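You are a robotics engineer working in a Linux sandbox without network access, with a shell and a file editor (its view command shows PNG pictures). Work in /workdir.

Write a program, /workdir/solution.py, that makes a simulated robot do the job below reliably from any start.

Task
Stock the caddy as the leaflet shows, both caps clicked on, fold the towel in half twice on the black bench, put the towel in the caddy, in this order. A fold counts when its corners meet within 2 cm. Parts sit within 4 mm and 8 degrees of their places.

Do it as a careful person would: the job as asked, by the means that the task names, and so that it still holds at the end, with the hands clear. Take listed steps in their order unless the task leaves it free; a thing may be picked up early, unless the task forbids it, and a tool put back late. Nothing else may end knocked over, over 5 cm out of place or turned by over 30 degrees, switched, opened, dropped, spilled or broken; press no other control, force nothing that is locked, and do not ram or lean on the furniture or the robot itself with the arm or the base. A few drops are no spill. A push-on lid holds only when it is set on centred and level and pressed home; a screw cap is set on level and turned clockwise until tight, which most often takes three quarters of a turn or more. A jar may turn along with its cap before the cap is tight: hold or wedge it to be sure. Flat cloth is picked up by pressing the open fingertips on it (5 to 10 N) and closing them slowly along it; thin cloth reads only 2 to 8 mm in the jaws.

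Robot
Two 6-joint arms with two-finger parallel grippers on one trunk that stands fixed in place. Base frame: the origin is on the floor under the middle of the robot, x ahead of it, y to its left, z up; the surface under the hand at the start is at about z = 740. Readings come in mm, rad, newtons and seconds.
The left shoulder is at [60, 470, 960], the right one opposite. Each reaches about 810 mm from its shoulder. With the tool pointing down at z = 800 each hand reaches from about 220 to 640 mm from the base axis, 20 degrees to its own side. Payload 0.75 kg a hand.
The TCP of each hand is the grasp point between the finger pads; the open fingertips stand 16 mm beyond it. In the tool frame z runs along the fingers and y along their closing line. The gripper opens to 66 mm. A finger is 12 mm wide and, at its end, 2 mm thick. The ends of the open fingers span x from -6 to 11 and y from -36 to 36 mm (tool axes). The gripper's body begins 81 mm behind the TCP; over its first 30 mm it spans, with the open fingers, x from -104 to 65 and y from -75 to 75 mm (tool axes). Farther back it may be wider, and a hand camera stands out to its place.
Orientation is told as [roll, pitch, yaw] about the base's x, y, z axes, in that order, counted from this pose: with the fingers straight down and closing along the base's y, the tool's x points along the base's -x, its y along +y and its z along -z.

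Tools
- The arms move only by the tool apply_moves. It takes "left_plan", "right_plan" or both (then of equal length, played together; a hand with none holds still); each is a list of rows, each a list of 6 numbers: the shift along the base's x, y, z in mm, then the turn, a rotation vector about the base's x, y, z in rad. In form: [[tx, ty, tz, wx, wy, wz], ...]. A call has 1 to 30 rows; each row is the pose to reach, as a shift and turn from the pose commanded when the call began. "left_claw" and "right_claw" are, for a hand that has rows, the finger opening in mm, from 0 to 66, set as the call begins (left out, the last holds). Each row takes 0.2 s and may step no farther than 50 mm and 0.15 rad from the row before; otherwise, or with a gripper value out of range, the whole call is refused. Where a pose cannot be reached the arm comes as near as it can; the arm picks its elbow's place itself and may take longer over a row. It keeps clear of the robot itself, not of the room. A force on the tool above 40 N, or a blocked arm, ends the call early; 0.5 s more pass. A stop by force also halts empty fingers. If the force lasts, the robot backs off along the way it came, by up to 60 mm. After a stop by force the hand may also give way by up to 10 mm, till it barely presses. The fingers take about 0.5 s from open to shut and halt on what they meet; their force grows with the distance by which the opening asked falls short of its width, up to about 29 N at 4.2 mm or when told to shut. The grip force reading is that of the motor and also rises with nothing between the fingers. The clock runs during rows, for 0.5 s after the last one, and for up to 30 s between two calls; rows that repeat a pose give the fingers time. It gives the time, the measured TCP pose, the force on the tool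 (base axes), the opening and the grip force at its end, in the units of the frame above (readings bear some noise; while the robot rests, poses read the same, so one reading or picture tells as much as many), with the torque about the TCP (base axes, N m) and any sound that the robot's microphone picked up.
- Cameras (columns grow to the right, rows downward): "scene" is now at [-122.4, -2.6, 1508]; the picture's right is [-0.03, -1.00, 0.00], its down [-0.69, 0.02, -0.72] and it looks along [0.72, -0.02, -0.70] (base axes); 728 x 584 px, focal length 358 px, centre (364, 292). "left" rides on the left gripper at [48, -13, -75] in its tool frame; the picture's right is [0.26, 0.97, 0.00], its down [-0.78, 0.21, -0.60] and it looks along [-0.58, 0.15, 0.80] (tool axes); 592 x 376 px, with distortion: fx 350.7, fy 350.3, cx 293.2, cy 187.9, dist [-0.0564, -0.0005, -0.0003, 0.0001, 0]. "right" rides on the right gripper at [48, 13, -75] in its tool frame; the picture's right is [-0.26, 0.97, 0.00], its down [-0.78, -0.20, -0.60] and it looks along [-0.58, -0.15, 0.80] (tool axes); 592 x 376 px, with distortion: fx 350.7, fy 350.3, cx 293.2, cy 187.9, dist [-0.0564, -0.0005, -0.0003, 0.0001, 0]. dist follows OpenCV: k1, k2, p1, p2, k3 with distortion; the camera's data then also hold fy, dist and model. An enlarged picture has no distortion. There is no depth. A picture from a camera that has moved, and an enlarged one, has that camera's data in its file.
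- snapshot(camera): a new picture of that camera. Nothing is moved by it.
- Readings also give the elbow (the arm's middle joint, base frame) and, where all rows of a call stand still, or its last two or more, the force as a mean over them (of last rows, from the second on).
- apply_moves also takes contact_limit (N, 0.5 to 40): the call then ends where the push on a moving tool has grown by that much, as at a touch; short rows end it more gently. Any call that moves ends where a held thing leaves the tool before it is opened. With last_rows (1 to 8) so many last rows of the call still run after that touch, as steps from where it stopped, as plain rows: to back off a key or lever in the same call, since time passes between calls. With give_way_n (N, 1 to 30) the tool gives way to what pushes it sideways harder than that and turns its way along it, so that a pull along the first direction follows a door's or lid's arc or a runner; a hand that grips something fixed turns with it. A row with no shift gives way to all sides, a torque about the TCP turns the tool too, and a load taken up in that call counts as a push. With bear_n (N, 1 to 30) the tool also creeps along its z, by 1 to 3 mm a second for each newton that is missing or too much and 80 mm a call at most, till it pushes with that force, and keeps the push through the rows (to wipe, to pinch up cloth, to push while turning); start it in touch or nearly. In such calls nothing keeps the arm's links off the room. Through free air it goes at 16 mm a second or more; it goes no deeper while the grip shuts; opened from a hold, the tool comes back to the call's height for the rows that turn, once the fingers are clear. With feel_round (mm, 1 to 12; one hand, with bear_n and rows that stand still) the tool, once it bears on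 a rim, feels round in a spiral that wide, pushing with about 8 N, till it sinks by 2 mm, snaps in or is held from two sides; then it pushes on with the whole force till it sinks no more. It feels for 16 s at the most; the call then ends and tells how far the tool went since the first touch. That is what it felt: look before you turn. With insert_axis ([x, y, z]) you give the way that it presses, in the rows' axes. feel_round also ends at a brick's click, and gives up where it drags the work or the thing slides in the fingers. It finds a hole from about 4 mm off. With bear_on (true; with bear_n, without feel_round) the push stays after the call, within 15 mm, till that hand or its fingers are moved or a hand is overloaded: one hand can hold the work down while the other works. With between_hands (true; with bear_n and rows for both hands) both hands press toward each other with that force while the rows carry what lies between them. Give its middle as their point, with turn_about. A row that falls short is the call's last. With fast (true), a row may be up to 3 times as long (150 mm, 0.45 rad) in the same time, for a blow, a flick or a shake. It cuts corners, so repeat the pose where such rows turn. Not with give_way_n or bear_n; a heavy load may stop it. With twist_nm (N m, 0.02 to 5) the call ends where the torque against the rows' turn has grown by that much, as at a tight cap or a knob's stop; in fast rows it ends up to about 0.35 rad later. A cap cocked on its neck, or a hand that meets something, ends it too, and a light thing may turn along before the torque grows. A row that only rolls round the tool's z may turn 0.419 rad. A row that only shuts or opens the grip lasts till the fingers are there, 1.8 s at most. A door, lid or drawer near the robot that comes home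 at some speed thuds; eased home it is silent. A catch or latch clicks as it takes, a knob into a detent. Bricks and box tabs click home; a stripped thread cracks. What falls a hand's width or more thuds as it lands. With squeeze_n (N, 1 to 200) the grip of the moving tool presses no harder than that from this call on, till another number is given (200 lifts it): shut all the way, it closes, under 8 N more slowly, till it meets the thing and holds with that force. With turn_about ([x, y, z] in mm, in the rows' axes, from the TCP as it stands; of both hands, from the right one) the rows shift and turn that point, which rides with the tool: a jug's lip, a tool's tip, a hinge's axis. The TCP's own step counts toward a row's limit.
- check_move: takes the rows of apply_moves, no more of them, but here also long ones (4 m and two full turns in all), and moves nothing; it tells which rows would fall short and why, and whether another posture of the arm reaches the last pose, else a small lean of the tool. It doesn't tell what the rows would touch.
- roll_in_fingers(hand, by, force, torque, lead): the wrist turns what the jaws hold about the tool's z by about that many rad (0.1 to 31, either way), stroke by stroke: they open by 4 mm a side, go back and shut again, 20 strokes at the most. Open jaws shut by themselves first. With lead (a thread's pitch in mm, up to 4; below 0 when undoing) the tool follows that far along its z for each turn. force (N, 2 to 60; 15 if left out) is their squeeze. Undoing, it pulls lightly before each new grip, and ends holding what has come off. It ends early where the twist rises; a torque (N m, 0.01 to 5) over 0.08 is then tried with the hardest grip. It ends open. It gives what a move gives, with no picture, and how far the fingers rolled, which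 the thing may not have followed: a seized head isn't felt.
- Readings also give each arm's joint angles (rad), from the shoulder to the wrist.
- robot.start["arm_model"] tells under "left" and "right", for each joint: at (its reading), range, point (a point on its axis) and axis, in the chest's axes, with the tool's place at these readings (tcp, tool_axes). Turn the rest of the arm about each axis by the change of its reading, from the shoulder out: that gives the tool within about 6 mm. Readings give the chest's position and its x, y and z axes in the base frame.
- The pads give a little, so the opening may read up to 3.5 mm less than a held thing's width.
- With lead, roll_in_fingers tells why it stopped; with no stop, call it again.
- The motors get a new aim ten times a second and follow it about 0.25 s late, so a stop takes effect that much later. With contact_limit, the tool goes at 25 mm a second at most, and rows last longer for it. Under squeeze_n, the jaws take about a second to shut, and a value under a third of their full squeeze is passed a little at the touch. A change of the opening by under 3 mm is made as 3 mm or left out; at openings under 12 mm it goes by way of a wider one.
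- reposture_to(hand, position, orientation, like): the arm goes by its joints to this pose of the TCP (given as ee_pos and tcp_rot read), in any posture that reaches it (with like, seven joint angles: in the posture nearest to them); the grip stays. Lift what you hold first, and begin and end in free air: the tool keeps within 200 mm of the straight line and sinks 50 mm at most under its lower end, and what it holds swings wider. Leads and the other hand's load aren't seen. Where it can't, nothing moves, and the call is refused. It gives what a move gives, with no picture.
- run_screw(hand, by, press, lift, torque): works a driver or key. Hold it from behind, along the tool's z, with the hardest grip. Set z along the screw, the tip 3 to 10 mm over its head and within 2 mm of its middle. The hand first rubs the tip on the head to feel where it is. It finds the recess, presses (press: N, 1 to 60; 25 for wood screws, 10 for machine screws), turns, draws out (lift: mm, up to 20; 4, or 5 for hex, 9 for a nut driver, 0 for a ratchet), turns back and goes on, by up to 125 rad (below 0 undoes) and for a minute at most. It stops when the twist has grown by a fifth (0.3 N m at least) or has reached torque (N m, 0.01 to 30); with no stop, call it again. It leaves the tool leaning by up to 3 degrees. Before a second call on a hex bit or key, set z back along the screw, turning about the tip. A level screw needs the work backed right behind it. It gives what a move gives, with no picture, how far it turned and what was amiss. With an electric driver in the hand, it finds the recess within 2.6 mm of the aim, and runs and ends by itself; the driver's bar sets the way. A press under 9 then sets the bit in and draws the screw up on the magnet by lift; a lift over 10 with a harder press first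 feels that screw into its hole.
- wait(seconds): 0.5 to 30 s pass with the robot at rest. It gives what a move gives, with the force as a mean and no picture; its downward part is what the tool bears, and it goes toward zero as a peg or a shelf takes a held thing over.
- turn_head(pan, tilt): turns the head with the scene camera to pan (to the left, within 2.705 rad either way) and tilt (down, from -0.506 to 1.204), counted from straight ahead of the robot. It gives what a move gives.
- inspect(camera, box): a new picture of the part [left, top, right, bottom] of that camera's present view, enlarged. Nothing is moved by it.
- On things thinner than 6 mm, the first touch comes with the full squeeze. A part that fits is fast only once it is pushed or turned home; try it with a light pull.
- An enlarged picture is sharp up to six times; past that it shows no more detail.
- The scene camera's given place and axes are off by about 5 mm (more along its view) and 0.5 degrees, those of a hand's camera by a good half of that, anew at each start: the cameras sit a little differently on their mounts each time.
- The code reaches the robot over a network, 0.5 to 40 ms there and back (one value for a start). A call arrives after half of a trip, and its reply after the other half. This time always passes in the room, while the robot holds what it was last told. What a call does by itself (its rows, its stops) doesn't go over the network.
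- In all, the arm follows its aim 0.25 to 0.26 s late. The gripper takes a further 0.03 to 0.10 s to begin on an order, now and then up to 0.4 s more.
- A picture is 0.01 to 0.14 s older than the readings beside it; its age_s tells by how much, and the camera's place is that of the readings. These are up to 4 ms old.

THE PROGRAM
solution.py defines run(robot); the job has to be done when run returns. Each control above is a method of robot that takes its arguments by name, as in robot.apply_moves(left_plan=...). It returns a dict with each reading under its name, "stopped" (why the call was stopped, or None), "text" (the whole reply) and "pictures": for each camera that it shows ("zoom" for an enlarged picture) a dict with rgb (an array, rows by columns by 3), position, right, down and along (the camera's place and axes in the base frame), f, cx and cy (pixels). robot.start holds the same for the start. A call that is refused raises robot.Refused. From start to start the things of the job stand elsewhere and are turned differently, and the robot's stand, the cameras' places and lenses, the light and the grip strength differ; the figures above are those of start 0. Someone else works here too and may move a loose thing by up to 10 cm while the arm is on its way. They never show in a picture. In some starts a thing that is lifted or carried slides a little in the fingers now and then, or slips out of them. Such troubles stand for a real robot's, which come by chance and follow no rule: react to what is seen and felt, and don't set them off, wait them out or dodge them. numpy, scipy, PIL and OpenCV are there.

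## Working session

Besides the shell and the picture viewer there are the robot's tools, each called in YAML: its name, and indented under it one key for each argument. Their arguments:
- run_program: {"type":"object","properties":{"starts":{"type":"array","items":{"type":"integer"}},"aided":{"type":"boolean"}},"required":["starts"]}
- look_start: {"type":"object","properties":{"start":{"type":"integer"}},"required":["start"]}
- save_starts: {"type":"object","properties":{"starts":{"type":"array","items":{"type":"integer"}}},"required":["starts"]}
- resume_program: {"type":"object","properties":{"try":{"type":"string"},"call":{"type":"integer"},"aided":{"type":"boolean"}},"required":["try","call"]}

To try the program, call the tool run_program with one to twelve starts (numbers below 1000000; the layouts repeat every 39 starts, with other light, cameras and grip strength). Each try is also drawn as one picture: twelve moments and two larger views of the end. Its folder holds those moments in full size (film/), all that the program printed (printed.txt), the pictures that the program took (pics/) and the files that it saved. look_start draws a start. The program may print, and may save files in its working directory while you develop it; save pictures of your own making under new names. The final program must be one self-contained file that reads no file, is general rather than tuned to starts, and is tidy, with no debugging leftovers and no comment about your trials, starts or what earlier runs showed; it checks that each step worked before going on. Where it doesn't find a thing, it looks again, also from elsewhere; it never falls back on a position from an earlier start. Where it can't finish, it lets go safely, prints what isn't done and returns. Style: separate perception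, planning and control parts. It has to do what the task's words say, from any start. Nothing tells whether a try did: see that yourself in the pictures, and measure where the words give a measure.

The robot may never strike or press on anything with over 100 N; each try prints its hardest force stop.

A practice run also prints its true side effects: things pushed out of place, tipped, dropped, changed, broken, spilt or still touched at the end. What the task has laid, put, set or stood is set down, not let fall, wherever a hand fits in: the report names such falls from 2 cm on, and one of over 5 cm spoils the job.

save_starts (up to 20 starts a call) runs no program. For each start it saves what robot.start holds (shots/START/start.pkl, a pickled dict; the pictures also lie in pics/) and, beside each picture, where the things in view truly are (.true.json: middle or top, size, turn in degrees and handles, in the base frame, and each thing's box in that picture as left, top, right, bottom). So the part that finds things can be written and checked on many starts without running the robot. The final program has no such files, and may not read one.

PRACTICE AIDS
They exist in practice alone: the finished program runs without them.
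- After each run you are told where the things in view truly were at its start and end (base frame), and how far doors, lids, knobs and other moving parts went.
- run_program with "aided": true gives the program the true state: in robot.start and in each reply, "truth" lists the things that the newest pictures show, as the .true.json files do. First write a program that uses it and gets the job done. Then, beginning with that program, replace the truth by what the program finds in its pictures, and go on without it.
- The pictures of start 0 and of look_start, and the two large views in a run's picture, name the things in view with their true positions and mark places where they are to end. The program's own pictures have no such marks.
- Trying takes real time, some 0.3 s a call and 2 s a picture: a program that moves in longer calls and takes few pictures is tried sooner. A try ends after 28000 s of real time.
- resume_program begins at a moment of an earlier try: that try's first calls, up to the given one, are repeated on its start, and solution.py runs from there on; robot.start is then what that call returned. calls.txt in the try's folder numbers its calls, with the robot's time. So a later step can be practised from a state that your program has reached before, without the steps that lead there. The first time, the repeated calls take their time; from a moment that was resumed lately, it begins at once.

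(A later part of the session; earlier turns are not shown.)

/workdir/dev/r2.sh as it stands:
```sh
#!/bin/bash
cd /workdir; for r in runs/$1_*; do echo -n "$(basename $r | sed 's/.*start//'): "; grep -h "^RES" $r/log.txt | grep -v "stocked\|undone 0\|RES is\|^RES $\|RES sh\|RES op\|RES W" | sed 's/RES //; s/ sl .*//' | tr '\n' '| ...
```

```bash
cd /workdir && ls && ls runs | tail -15 && cat fin.sh && cat mk3.sh && wc -l solution.py src/*.py && cmp solution.py final_v2.py && cat dev/r3.sh
```

```text
__pycache__
bak
dev
fin.sh
final_v1.py
final_v2.py
mk.sh
mk2.sh
mk3.sh
pics
runs
shots
solution.py
src
start0
tmp
077_start2020
077_start29
078_start2018
079_start2001
079_start2021
079_start2022
079_start2023
079_start2024
079_start2025
079_start2026
079_start2027
079_start2028
079_start2029
079_start2030
079_start29
#!/bin/bash
# clean build: no dev module, no dev lines
cd /workdir; python3 - <<'P'
import re
out=[]
for n in "a_geom b_view c_fit d_hand e_things f_eyes k_kin m_plan p_ctl q_parts r_cloth s_job".split():
    t=''.join(l for l in open(f'src/{n}.py') if not l.rstrip().endswith('# dev'))
    out.append(t.strip('\n'))
t='\n\n\n'.join(out)+'\n'
t=re.sub(r'\n{4,}','\n\n\n',t)
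assert 'dev_' not in t and 'P[' not in t, [l for l in t.split('\n') if 'dev_' in l or 'P[' in l]
open('solution.py','w').write(t)
P
python3 -m py_compile solution.py; python3 -m pyflakes solution.py 2>/dev/null | head; wc -l solution.py; date
#!/bin/bash
cd /workdir; ./mk2.sh a_geom b_view c_fit d_hand e_things f_eyes dev k_kin m_plan p_ctl q_parts "$@"; python3 -m pyflakes solution.py 2>/dev/null | head
  2193 solution.py
    77 src/a_geom.py
    60 src/b_view.py
   194 src/c_fit.py
    44 src/d_hand.py
    90 src/dev.py
   317 src/e_things.py
    72 src/f_eyes.py
    91 src/k_kin.py
   193 src/m_plan.py
    93 src/old_e_things.py
   168 src/old_p_ctl.py
   277 src/old_r_cloth_P.py
   193 src/p_ctl.py
   633 src/q_parts.py
   294 src/r_cloth.py
    73 src/s_job.py
     7 src/x_a.py
    31 src/x_b.py
    73 src/x_c.py
    37 src/x_cap.py
    74 src/x_d.py
    21 src/x_dir.py
    48 src/x_e.py
    29 src/x_f1.py
    44 src/x_fold1.py
    15 src/x_g.py
     6 src/x_j.py
    25 src/x_k.py
    57 src/x_lib.py
    18 src/x_m.py
    78 src/x_mid.py
     7 src/x_n.py
    21 src/x_p.py
    35 src/x_pinch.py
    49 src/x_pk.py
    14 src/x_r.py
    16 src/x_s.py
    31 src/x_scoop.py
    34 src/x_t.py
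     7 src/x_u.py
     2 src/x_v.py
     5 src/x_w.py
  5846 total
#!/bin/bash
cd /workdir; dev/r2.sh $1; for r in runs/$1_*; do echo -n "$(basename $r | sed 's/.*start//'):"; grep -h "^CAP \(felt\|end\)" $r/log.txt | sed 's/CAP felt.*/f/; s/CAP end True/T/; s/CAP end False/F/' | tr -d '\n'; echo -n ' '; done; echo; date
```

```bash
cd /workdir && sed -n 1,620p solution.py
```

```text
"""Stocks the clean-up caddy, folds the towel twice and lays it in the caddy.

Lengths are in mm, angles in rad, places in the robot's base frame.
The file has four parts: geometry, perception, planning and control.
"""
import copy

import cv2
import numpy as np
from scipy.spatial.transform import Rotation

# ======================================================================
# Geometry
# ======================================================================

UP = np.array([0.0, 0.0, 1.0])
TOOL_DOWN = np.diag([-1.0, 1.0, -1.0])
SIDES = {"left": 1.0, "right": -1.0}


class Failure(Exception):
    """A step cannot be done."""


class NotThere(Failure):
    """The hand camera does not bear out what the scene camera saw."""


def vec(*values):
    return np.array(values, float)


def norm(v):
    return float(np.linalg.norm(v))


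def unit(v):
    return np.asarray(v, float) / max(norm(v), 1e-9)


def turn(w):
    """Rotation matrix of a rotation vector."""
    return cv2.Rodrigues(np.asarray(w, float))[0]


def turn_of(matrix):
    """Rotation vector of a rotation matrix."""
    return Rotation.from_matrix(matrix).as_rotvec()


def turn_between(a, b):
    """The smallest rotation that takes direction a to direction b."""
    axis = np.cross(unit(a), unit(b))
    return turn(unit(axis) * np.arctan2(norm(axis), unit(a) @ unit(b)))


def heading(v):
    return float(np.arctan2(v[1], v[0]))


def along(angle):
    return vec(np.cos(angle), np.sin(angle), 0.0)


def wrap(angle):
    return (angle + np.pi) % (2 * np.pi) - np.pi


def at_height(point, z):
    return vec(point[0], point[1], z)


def tool_axes(yaw, lean=0.0, roll=0.0):
    """Tool orientation: the fingers lean toward the heading yaw and close across it."""
    return turn([0, 0, yaw]) @ turn([0, -lean, 0]) @ turn([roll, 0, 0]) @ TOOL_DOWN


# ======================================================================
# Perception
# ======================================================================

class View:
    """A picture together with its camera."""

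    def __init__(self, picture, balance=(1.0, 1.0, 1.0)):
        self.eye = np.array(picture["position"], float)
        self.axes = turn(turn_of(np.array([picture["right"], picture["down"], picture["along"]], float).T))
        self.focal = vec(picture["f"], picture.get("fy", picture["f"]))
        self.centre = vec(picture["cx"], picture["cy"])
        self.bend = np.array(picture.get("dist", [0.0, 0.0]), float)[:2]
        self.size = np.array(picture["rgb"].shape[1::-1])
        evened = np.minimum(picture["rgb"] * np.float32(balance), np.float32(255 * min(balance)))
        self.rgb = cv2.GaussianBlur(evened, (0, 0), 0.8)
        self.tones = np.sqrt(self.rgb + 4)
        self.hue, self.saturation, self.value = cv2.split(cv2.cvtColor(self.rgb, cv2.COLOR_RGB2HSV))
        self.hidden = np.zeros(self.hue.shape, np.float32)

    def swell(self, flat):
        square = np.minimum((flat ** 2).sum(-1, keepdims=True), 2.5)
        return 1 + self.bend[0] * square + self.bend[1] * square ** 2

    def project(self, points):
        local = (np.asarray(points, float) - self.eye) @ self.axes
        flat = local[..., :2] / np.maximum(local[..., 2:], 1.0)
        return flat * self.swell(flat) * self.focal + self.centre

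    def rays(self, pixels):
        flat = bent = (np.asarray(pixels, float) - self.centre) / self.focal
        for _ in range(4):
            flat = bent / self.swell(flat)
        return np.concatenate([flat, np.ones_like(flat[..., :1])], -1) @ self.axes.T

    def at_level(self, pixels, z):
        """Where the rays through these pixels meet a level plane."""
        rays = self.rays(pixels)
        return self.eye + rays * (z - self.eye[2]) / np.minimum(rays[..., 2:], -1e-3)

    def scale(self, point):
        """Pixels to a mm at this point."""
        return self.focal[0] / max((point - self.eye) @ self.axes[:, 2], 20.0)

    def shows(self, pixels, margin=3):
        return ((pixels > margin) & (pixels < self.size - margin)).all(-1)

    @staticmethod
    def sample(image, pixels):
        grid = (pixels - 0.5).astype(np.float32).reshape(len(pixels), -1, 2)
        values = cv2.remap(image, grid, None, cv2.INTER_LINEAR, borderMode=cv2.BORDER_REPLICATE)
        return values.reshape(pixels.shape[:-1] + image.shape[2:])

    def tint(self, low, high, least_saturation, least_value=22.0):
        """From 0 to 1, how well each pixel's hue lies between low and high degrees."""
        away = np.abs((self.hue - (low + high) / 2 + 180) % 360 - 180) - (high - low) / 2
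        return (np.clip(0.5 - away / 4, 0, 1) * np.clip(0.5 + (self.saturation - least_saturation) / 0.1, 0, 1)
                * np.clip(0.5 + (self.value - least_value) / 10, 0, 1))


class Pose:
    """Where a thing's own frame lies."""

    def __init__(self, origin, axes=None):
        self.origin = np.array(origin, float)
        self.axes = np.eye(3) if axes is None else axes

    def __call__(self, points):
        return np.asarray(points, float) @ self.axes.T + self.origin

    def __matmul__(self, other):
        return Pose(self(other.origin), self.axes @ other.axes)

    def inverse(self):
        return Pose(-self.axes.T @ self.origin, self.axes.T)

    def shifted(self, shift):
        return Pose(self.origin + shift, self.axes)

    def turned(self, rotation, pivot):
        return Pose(rotation @ (self.origin - pivot) + pivot, rotation @ self.axes)

    @property
    def tilt(self):
        return float(np.arccos(np.clip(self.axes[2, 2], -1, 1)))


def edge_line(a, b, spacing=5.0):
    """Points along a straight edge, each with its direction."""
    a, b = np.array(a, float), np.array(b, float)
    count = max(2, int(norm(b - a) / spacing))
    shares = (np.arange(count)[:, None] + 0.5) / count
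    return np.hstack([a + (b - a) * shares, np.tile(unit(b - a), (count, 1))])


def edge_ring(centre, radius, count, first=0.0, last=2 * np.pi):
    """Points along a level arc, each with its direction."""
    angles = first + (last - first) * (np.arange(count) + 0.5) / count
    outward = np.stack([np.cos(angles), np.sin(angles), 0 * angles], 1)
    return np.hstack([centre + radius * outward, np.sign(last - first) * np.cross(UP, outward)])


def edge_pixels(view, edges, pose):
    """Where edge points fall in the picture, and the unit normals to their right."""
    pixels = view.project(pose(edges[:, :3]))
    ahead = view.project(pose(edges[:, :3] + 0.05 * edges[:, 3:])) - pixels
    ahead /= np.linalg.norm(ahead, axis=1, keepdims=True) + 1e-12
    return pixels, np.stack([-ahead[:, 1], ahead[:, 0]], 1)


def in_plain_sight(view, pixels):
    return view.shows(pixels) & (view.sample(view.hidden, pixels[:, None])[:, 0] < 0.01)


def find_edges(view, pixels, normals, width, likeness=None):
    """The best edge within so many pixels along each normal, and whether there is one.

    With a likeness map, edges count more where it falls off along the normal.
    """
    steps = np.arange(-width - 1, width + 1.01, 0.5)
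    line = pixels[:, None] + steps[:, None] * normals[:, None]
    aside = np.arange(-2, 3)[:, None] * (normals[:, ::-1] * [1, -1])[:, None, None]
    tones = view.sample(view.tones, line[:, :, None] + aside).mean(2)
    slope = np.linalg.norm(tones[:, 2:] - tones[:, :-2], axis=2)
    steps, line = steps[2:-2], line[:, 2:-2]
    before, here, after = slope[:, :-2], slope[:, 1:-1], slope[:, 2:]
    merit = (here >= before) & (here > after) & (here > 0.08)
    merit = merit * np.minimum(here, 0.6) * np.exp(-(steps / width) ** 2)
    if likeness is not None:
        step = 3 * normals[:, None]
        merit *= 0.25 + np.clip(view.sample(likeness, line - step) - view.sample(likeness, line + step), -0.2, 1)
    best = (np.arange(len(pixels)), merit.argmax(1))
    bend = np.minimum(before[best] - 2 * here[best] + after[best], -1e-9)
    found = line[best] + np.clip(0.25 * (before[best] - after[best]) / bend, -0.5, 0.5)[:, None] * normals
    return found, (merit[best] > 0) & in_plain_sight(view, found)


def fit_pose(view, model, guess, pivot, widths, slack, likeness=None):
    """Lay a model's edges on the picture's; gives the pose and how many edge points agree.

    model(eye) gives the edges as seen from there. slack is how far the guess may be off:
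    three turns about the pivot, then three shifts.
    """
    pose, change = guess, np.zeros(6)
    centre = guess(pivot)

    def changed(by):
        return guess.turned(turn(by[:3]), centre).shifted(by[3:])

    agreeing = seen = 0
    for width in widths:
        edges = model(pose.inverse()(view.eye))
        pixels, normals = edge_pixels(view, edges, pose)
        sighted = in_plain_sight(view, pixels)
        seen = int(sighted.sum())
        if seen < 8:
            return guess, 0, seen
        found, good = find_edges(view, pixels[sighted], normals[sighted], width, likeness)
        points, found, normals = edges[sighted, :3][good], found[good], normals[sighted][good]

        def misses(by):
            return ((view.project(changed(by)(points)) - found) * normals).sum(1)

        for _ in range(3):
            miss = misses(change)
            slopes = np.stack([(misses(change + 1e-4 * row) - miss) / 1e-4 for row in np.eye(6)], 1)
            weights = 1 / ((0.3 * width) ** 2 + miss ** 2) / 4
            prior = 1 / np.square(slack)
            change = change - np.linalg.solve(slopes.T @ (slopes * weights[:, None]) + np.diag(prior),
                                              slopes.T @ (weights * miss) + prior * change)
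        pose = changed(change)
        agreeing = int((np.abs(misses(change)) < 1.2).sum())
    return pose, agreeing, seen


def grid(*spans, step):
    """All shifts within these half spans along x, y and z."""
    ticks = [step * np.arange(-int(span / step), int(span / step) + 1) for span in spans]
    return np.stack(np.meshgrid(*ticks), -1).reshape(-1, 3)


def contrasts(view, edges, pose, shifts, likeness, depth):
    """For each shift of the pose, how much the likeness falls off across the edges, 1 at best."""
    normals = edge_pixels(view, edges, pose)[1] * max(2.0, depth * view.scale(pose(edges[:, :3].mean(0))))
    pixels = view.project(pose(edges[:, :3]) + shifts[:, None])
    sighted = view.shows(pixels) & (view.sample(view.hidden, pixels) < 0.01)
    fall = view.sample(likeness, pixels - normals) - view.sample(likeness, pixels + normals)
    if fall.ndim == 3:
        fall = np.linalg.norm(fall, axis=2)
    return (np.clip(fall, -1, 1) * sighted).sum(1) / np.maximum(sighted.sum(1), 0.5 * len(edges))


def search_pose(view, edges, guess, spans, step, likeness):
    """The shift of a guess at which the edges enclose the likeness best, and that contrast."""
    shifts = grid(*spans, step=step)
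    scores = contrasts(view, edges, guess, shifts, likeness, 0.8 * step)
    return guess.shifted(shifts[scores.argmax()]), float(scores.max())


class Solid:
    """A round thing, as convex pieces that each have a profile of (radius, height)."""

    def __init__(self, pieces, core=0.0):
        self.core = core
        self.radius = max(radius for piece in pieces for radius, _ in piece)
        self.height = max(height for piece in pieces for _, height in piece)
        self.middle = vec(0, 0, self.height / 2)
        self.clouds = [np.vstack([edge_ring(vec(0, 0, height), radius, 60)[:, :3] for radius, height in piece])
                       for piece in pieces]

    def flatten(self, points, eye):
        """Points as seen from the eye, on a plane through the middle."""
        sight = unit(self.middle - eye)
        right = unit(np.cross(sight, vec(0.013, 0.007, 1)))
        local = (points - eye) @ np.array([right, np.cross(sight, right), sight]).T
        return np.float32(local[:, :2] / np.maximum(local[:, 2:], 1) * norm(self.middle - eye))

    def hulls(self, eye):
        """Each piece's outline as a closed run of points."""
        return [cloud[cv2.convexHull(self.flatten(cloud, eye), returnPoints=False, clockwise=True)[:, 0]]
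                for cloud in self.clouds]

    def covers(self, points, eye, hulls):
        """Which points lie within the given outlines, as seen from the eye."""
        flat, within = self.flatten(points, eye), np.zeros(len(points), bool)
        for hull in hulls:
            corners = self.flatten(hull, eye)
            sides, offsets = np.roll(corners, -1, 0) - corners, flat[:, None] - corners
            within |= (sides[:, 0] * offsets[..., 1] - sides[:, 1] * offsets[..., 0] < 0).all(1)
        return within

    def edges(self, eye):
        """The outline and the rim of the core, running so that the body lies to the left."""
        hulls, runs = self.hulls(eye), []
        for i, hull in enumerate(hulls):
            hull = np.vstack([hull, hull[:1]])
            marks = np.r_[0, np.cumsum(np.linalg.norm(np.diff(self.flatten(hull, eye), axis=0), axis=1))]
            stations = np.linspace(0, marks[-1], 64, endpoint=False)
            behind, here, ahead = (np.stack([np.interp((stations + step) % marks[-1], marks, column)
                                             for column in hull.T], 1) for step in (-1, 0, 1))
            runs.append(np.hstack([here, (ahead - behind) / 2])[~self.covers(here, eye, hulls[:i] + hulls[i + 1:])])
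        if self.core and not 0 < eye[2] < self.height:
            above = eye[2] > 0
            runs.append(edge_ring(vec(0, 0, self.height * above), self.core, 32, 0, 2 * np.pi * (-1 if above else 1)))
        return np.vstack(runs)


def rounded(radius, low, high, below, above):
    """Profile of a cylinder whose lower and upper edges are rounded by these radii."""
    angles = np.linspace(0, np.pi / 2, 5)
    return ([(radius - below * (1 - np.sin(a)), low + below * (1 - np.cos(a))) for a in angles[:5 if below else 1]]
            + [(radius - above * (1 - np.cos(a)), high - above * (1 - np.sin(a))) for a in angles[:5 if above else 1]])


def finger_corners(opening, side):
    """A finger's outline in the tool frame, as the hand camera sees it: outer edge, tip, inner edge."""
    corners = np.array([[15.4, 17.8, -20.0], [8.5, 0.5, 16.3], [-1.5, 0.15, 15.3], [-20.8, 5.7, -35.0]])
    return (corners + [0, opening / 2, 0]) * [1, side, 1]


def finger_edges(opening):
    runs = []
    for side in (-1, 1):
        corners = finger_corners(opening, side)[::side]
        runs += [edge_line(a, b, min(2.6, norm(b - a) / 7))[1:-1] for a, b in zip(corners, corners[1:])]
    return np.vstack(runs)


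def find_mount(view, tool, opening):
    """Where the fingers appear in the tool frame: the error of the hand camera's given place."""
    edges, darkness = finger_edges(opening), -2 * np.log(view.value + 10)
    rough, contrast = search_pose(view, edges, tool, (8, 8, 10), 1.3, darkness)
    pose, agreeing, seen = fit_pose(view, lambda eye: edges, rough, vec(48, 0, -75), (5, 4, 3, 3),
                                    [0.005] * 3 + [3.0] * 3, darkness)
    return tool.inverse() @ pose if contrast > 0.6 and agreeing > 0.6 * seen else None


def hide_fingers(view, tool, opening):
    for side in (-1, 1):
        outer, near, far, inner = finger_corners(opening, side)
        wedge = [outer, near, far, inner, inner + [0, 0, -12], inner + [5, 60 * side, -12], outer + [6, 45 * side, 0]]
        pixels = np.int32(view.project(tool(wedge)))
        cv2.fillPoly(view.hidden, [pixels], 1.0)
        cv2.polylines(view.hidden, [pixels], True, 1.0, 9)


def grey_balance(colours):
    """Gains that take a camera's colour cast out of these colours, most of which are greys."""
    gains = np.median((colours.mean(1, keepdims=True) + 1) / (colours + 1), 0)
    for _ in range(3):
        evened = colours * gains
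        greys = colours[(evened.min(1) > 0.8 * evened.max(1)) & (evened.min(1) > 30) & (evened.max(1) < 190)]
        if len(greys) > 20:
            grey = np.median(greys, 0)
            gains = grey.mean() / grey
    return gains


BENCH = 740.0
TOWEL_LENGTH, TOWEL_WIDTH, TOWEL_THICKNESS = 402.0, 297.0, 6.0
STAND_SHADOW = 232.0


class Kind:
    """A kind of part: its shape and colour, its width in the jaws, the fingertips' height on it,
    and the gap to leave under it when it is let go; slide is how far it can slide in the jaws."""

    def __init__(self, name, solid, tint, width, tips, gap):
        self.name, self.solid, self.tint = name, solid, tint
        self.width, self.tips, self.gap = width, tips, gap
        self.slide, self.tall = solid.height - tips, solid.height > 2 * solid.radius

    def likeness(self, view):
        if self.tint:
            return view.tint(*self.tint)
        return 2.2 * np.log(view.rgb.min(2) + 5)

    def mask(self, view):
        if self.tint:
            return view.tint(*self.tint) > 0.5
        return (view.saturation < 0.2) & (view.value > max(110.0, 1.5 * np.percentile(view.value, 30)))


TAPE = Solid([rounded(26.5, 0, 19, 0, 0)], core=17.8)
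BRUSH = Kind("brush", Solid([rounded(15.9, 38.2, 56, 5, 5), rounded(22, 16.4, 30.4, 0.3, 4.8)]), (20, 40, 0.28), 31, 36, 4)
RED_TAPE = Kind("red tape", TAPE, (-20, 22, 0.3), 53, 6, 6)
BLUE_TAPE = Kind("blue tape", TAPE, (205, 250, 0.3), 53, 6, 6)
BAG_ROLL = Kind("bag roll", Solid([rounded(15.7, 0, 60, 0, 0)], core=7.9), (64, 152, 0.22), 31, 32, 4)
CAP = Kind("cap", Solid([rounded(19, 0, 16.2, 0, 3.6)]), None, 37, 5.5, 8)


class Sighting:
    """A fitted pose, with how well the picture bears it out."""

    def __init__(self, kind, pose, contrast, agreeing, seen):
        self.kind, self.pose, self.contrast, self.seen = kind, pose, contrast, seen
        self.by_scene = True
        self.share = agreeing / max(seen, 1)
        self.quality = self.share * min(contrast, 1.0)
        self.sure = seen > 20 and (self.share > 0.6 and contrast > 0.45 or self.share > 0.72 and contrast > 0.15)

    @property
    def foot(self):
        return self.pose.origin

    @property
    def middle(self):
        return self.pose(self.kind.solid.middle)

    @property
    def fallen(self):
        return self.pose.tilt > 0.3

    @property
    def rest(self):
        """The axes with which the part rests."""
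        return self.pose.axes if self.fallen else np.eye(3)

    def aligned(self, axis, pivot):
        """The foot that the part would have if it were turned about a pivot to point along an axis."""
        return self.pose.turned(turn_between(self.pose.axes[:, 2], axis), pivot).origin

    def reversed(self):
        """The same sighting, the part's top taken for its foot."""
        other = copy.copy(self)
        other.pose = self.pose @ Pose(self.kind.solid.height * UP, turn([np.pi, 0, 0]))
        return other

    @property
    def on_bench(self):
        return self.foot[2] < BENCH + 3


def fit_part(view, kind, guess, spans, slack):
    """Look for a part around a guess; slack is for its tilt, its place and its height."""
    solid, likeness, (tilt, aside, height) = kind.solid, kind.likeness(view), slack

    def searched(pose, within):
        return search_pose(view, solid.edges(pose.inverse()(view.eye)), pose, within, 2.0, likeness)[0]

    def fitted(rough):
        widths = np.geomspace(max(5.0, 3.2 * view.scale(rough(solid.middle))), 3, 5).tolist() + [3]
        pose, agreeing, seen = fit_pose(view, solid.edges, rough, solid.middle, widths,
                                        [tilt] * 3 + [aside, aside, height], likeness)
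        contrast = contrasts(view, solid.edges(pose.inverse()(view.eye)), pose, np.zeros((1, 3)), likeness, 1.5)[0]
        return Sighting(kind, pose, float(contrast), agreeing, seen)

    def merit(sighting):
        return sighting.sure, sighting.share + 0.15 * sighting.contrast

    best = max(fitted(guess), fitted(searched(guess, spans)), key=merit)
    if best.share < 0.85 and tilt > 0.03:
        middle = best.pose(solid.middle)
        tilted = [Pose(middle - axes @ solid.middle, axes)
                  for axes in (turn(0.1 * along(angle)) @ guess.axes for angle in np.arange(6) * np.pi / 3)]
        others = [fitted(searched(pose, (8, 8, 6))) for pose in tilted]
        best = max([best] + [other for other in others if other.share > best.share + 0.08], key=merit)
    return best


def fit_fallen(view, kind, middle, rests):
    """Look for a part that has fallen over near a point; each rest is a tilt and its middle's height then."""
    solid, likeness, tried = kind.solid, kind.likeness(view), []
    for tilt, height in rests:
        centre = view.at_level(view.project(middle), height)
        for angle in np.radians(np.arange(0, 360, 8)):
            axes = turn(tilt * np.cross(UP, along(angle)))
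            guess = Pose(centre - axes @ solid.middle, axes)
            tried.append(search_pose(view, solid.edges(guess.inverse()(view.eye)), guess, (20, 20, 0), 2.0, likeness))
    tried.sort(key=lambda found: -found[1])
    return max((fit_part(view, kind, pose, (2, 2, 0), (0.03, 6, 0.5)) for pose, _ in tried[:8]),
               key=lambda sighting: sighting.quality)


def hide_part(view, kind, pose):
    for hull in kind.solid.hulls(pose.inverse()(view.eye)):
        pixels = np.int32(view.project(pose(hull)))
        cv2.fillPoly(view.hidden, [pixels], 1.0)
        cv2.polylines(view.hidden, [pixels], True, 1.0, 11)


def patches(view, kind):
    """Middles of the patches that have about this kind's colour and size."""
    size = 2 * kind.solid.radius * max(kind.solid.height, kind.solid.radius)
    mask = cv2.morphologyEx(np.uint8(kind.mask(view) & (view.hidden == 0)), cv2.MORPH_OPEN, np.ones((3, 3), np.uint8))
    _, _, stats, centres = cv2.connectedComponentsWithStats(mask)
    middles = view.at_level(centres[1:] + 0.5, BENCH + 0.6 * kind.solid.height)
    return [middle for middle, area in zip(middles, stats[1:, cv2.CC_STAT_AREA])
            if 0.12 * size < area / view.scale(middle) ** 2 < 4 * size]


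def find_parts(view, kind, ground):
    """Standing parts of one kind, the best seen first; ground(point) is the height there, or None."""
    solid, found = kind.solid, []
    for middle in patches(view, kind):
        level = ground(middle)
        if level is not None:
            guess = Pose(at_height(view.at_level(view.project(middle), level + 0.6 * solid.height), level))
            sighting = fit_part(view, kind, guess, (26, 26, 0), (0.01, 8, 0.3))
            if sighting.share > 0.4 and sighting.contrast > 0.25:
                found.append(sighting)
    found.sort(key=lambda sighting: -sighting.quality)
    return [a for i, a in enumerate(found) if all(norm(a.foot - b.foot) > 2 * solid.radius - 8 for b in found[:i])]


def largest_outline(mask):
    """The pixels round a mask's largest patch, or None."""
    mask = cv2.morphologyEx(np.uint8(mask), cv2.MORPH_OPEN, np.ones((3, 3), np.uint8))
    contours = cv2.findContours(mask, cv2.RETR_EXTERNAL, cv2.CHAIN_APPROX_NONE)[0]
    best = max(contours, key=cv2.contourArea, default=None)
    return None if best is None or cv2.contourArea(best) < 400 else best[:, 0] + 0.5


def enclosing_box(points):
    """Middle, lengthwise direction, length and width of the smallest level box round these points."""
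    a, b, c, _ = np.c_[cv2.boxPoints(cv2.minAreaRect(np.float32(points[:, :2]))), np.zeros(4)]
    short, long = sorted([b - a, c - b], key=norm)
    return at_height((a + c) / 2, BENCH), unit(long), norm(long), norm(short)


# The caddy's frame has its origin on the bench under the middle of the tray, and x toward the pegs.
RIM, TRAY_FLOOR = 30.0, 4.0
TRAY_HALF = vec(117, 100)
WELL, THICK_PEG, THIN_PEG = vec(162.4, 72, RIM), vec(162.4, -4, RIM), vec(162.4, -74.6, RIM)
STUD = Solid([[(3.6, 0), (3.6, 7), (2.6, 8)]])
PEGS = [(Solid([[(15, 0), (15, 38.5), (13.5, 40)]]), THICK_PEG), (STUD, at_height(THICK_PEG, 70)),
        (Solid([[(5.7, 0), (5.7, 60.5), (4.7, 61.5)]]), THIN_PEG), (STUD, at_height(THIN_PEG, 91.5))]
RIM_LINES = [((-125, -105.9), (116, -105.9)), ((125, -108), (200.5, -108)), ((200.5, -108), (200.5, 108)),
             ((200.5, 108), (125, 108)), ((116, 105.9), (-125, 105.9)), ((-125, 105.9), (-125, -105.9)),
             ((122.1, -100), (122.1, 100))]
RIM_EDGES = np.vstack([edge_line((*a, RIM), (*b, RIM), 3.5)[1:-1] for a, b in RIM_LINES] + [edge_ring(WELL, 23.5, 40)])


class Seat:
    """A part's place in the caddy; top is the height of the rim or stud that it goes over."""

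    def __init__(self, name, kind, place, height, top, short=0.0):
        self.name, self.kind, self.foot = name, kind, at_height(place, height)
        self.top, self.short = top, short

    def aim(self, rotation):
        """Where a hand with these axes aims: short of the place, since its camera underrates the way ahead."""
        return self.foot - [self.short + 6 * max(0.0, rotation[0, 2] - 0.1), 0, 0]


LEAFLET = [Seat("the brush in the well", BRUSH, WELL, 12, RIM),
           Seat("the red tape on the thick peg", RED_TAPE, THICK_PEG, 30, 78),
           Seat("the blue tape on the thick peg", BLUE_TAPE, THICK_PEG, 49, 78),
           Seat("the bag roll on the thin peg", BAG_ROLL, THIN_PEG, 30, 99.5, 1.5),
           Seat("a cap on the thin peg", CAP, THIN_PEG, 91.5, 99.5, 2.3),
           Seat("a cap on the thick peg", CAP, THICK_PEG, 70, 78, 1.0)]


def caddy_edges(eye, filled):
    """The edges of the caddy and of the parts on its filled seats, as far as they are seen from the eye."""
    solids = PEGS + [(seat.kind.solid, seat.foot) for seat in filled]
    runs = [RIM_EDGES] + [solid.edges(eye - foot)[::3 if solid is STUD else 1] + np.r_[foot, 0, 0, 0]
                          for solid, foot in solids]
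    owners = np.repeat(np.arange(-1, len(solids)), [len(run) for run in runs])
    edges = np.vstack(runs)
    hidden = np.zeros(len(edges), bool)
    for i, (solid, foot) in enumerate(solids):
        under = (edges[:, 2] < foot[2] + solid.height - 0.5) & (owners != i)
        hidden[under] |= solid.covers(edges[under, :3] - foot, eye - foot, solid.hulls(eye - foot))
    return edges[~hidden]


def fit_caddy(view, filled, guess, pivot, span, slack):
    """Look for the caddy within span of a guess; slack is for its tilt, its turn, its place and its height."""
    edges = caddy_edges(guess.inverse()(view.eye), filled)
    edges = edges[view.shows(view.project(guess(edges[:, :3])), -60)]
    if len(edges) < 20:
        return Sighting(None, guess, 0.0, 0, 0)
    rough, contrast = search_pose(view, edges[::2], guess, (span, span, 0), 2.0, view.tones / 0.7)
    width = max(6.0, 4 * view.scale(guess(pivot)))
    tilt, yaw, aside, height = slack
    likeness = np.max([caddy_tint(view)] + [np.float32(2) * seat.kind.mask(view) for seat in filled], axis=0)
    pose, agreeing, seen = fit_pose(view, lambda eye: caddy_edges(eye, filled), rough, pivot,
                                    np.geomspace(width, 3, 6).tolist() + [2.5],
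                                    [tilt, tilt, yaw, aside, aside, height], likeness)
    return Sighting(None, pose, contrast, agreeing, seen)


def refit_caddy(view, filled, guess):
    """Find the caddy in a view whose camera may be turned by some degrees."""
    slack = (0.06, 0.06, 12, 8)
    poses = [fit_caddy(view, filled, guess.turned(turn(yaw * UP), view.eye), THICK_PEG, 36, slack).pose
             for yaw in np.linspace(-0.12, 0.12, 9)]
    return max((fit_caddy(view, filled, pose, THICK_PEG, 4, slack) for pose in poses), key=lambda found: found.share)


def caddy_tint(view):
    return view.tint(165, 203, 0.25)


def guess_caddy(view):
    """The caddy's rough pose, both ways round: where a box of its size covers most of its colour."""
    cells = np.stack(np.meshgrid(np.arange(100, 950, 6.0), np.arange(-700, 700, 6.0), BENCH + 0.7 * RIM), -1)[:, :, 0]
    pixels = view.project(cells)
    plan = view.sample(caddy_tint(view), pixels) * view.shows(pixels).astype(np.float32)
    x, y = np.meshgrid(*[np.arange(-216, 217, 6.0)] * 2)
    found = []
    for yaw in np.radians(np.arange(-90, 90, 3)):
```

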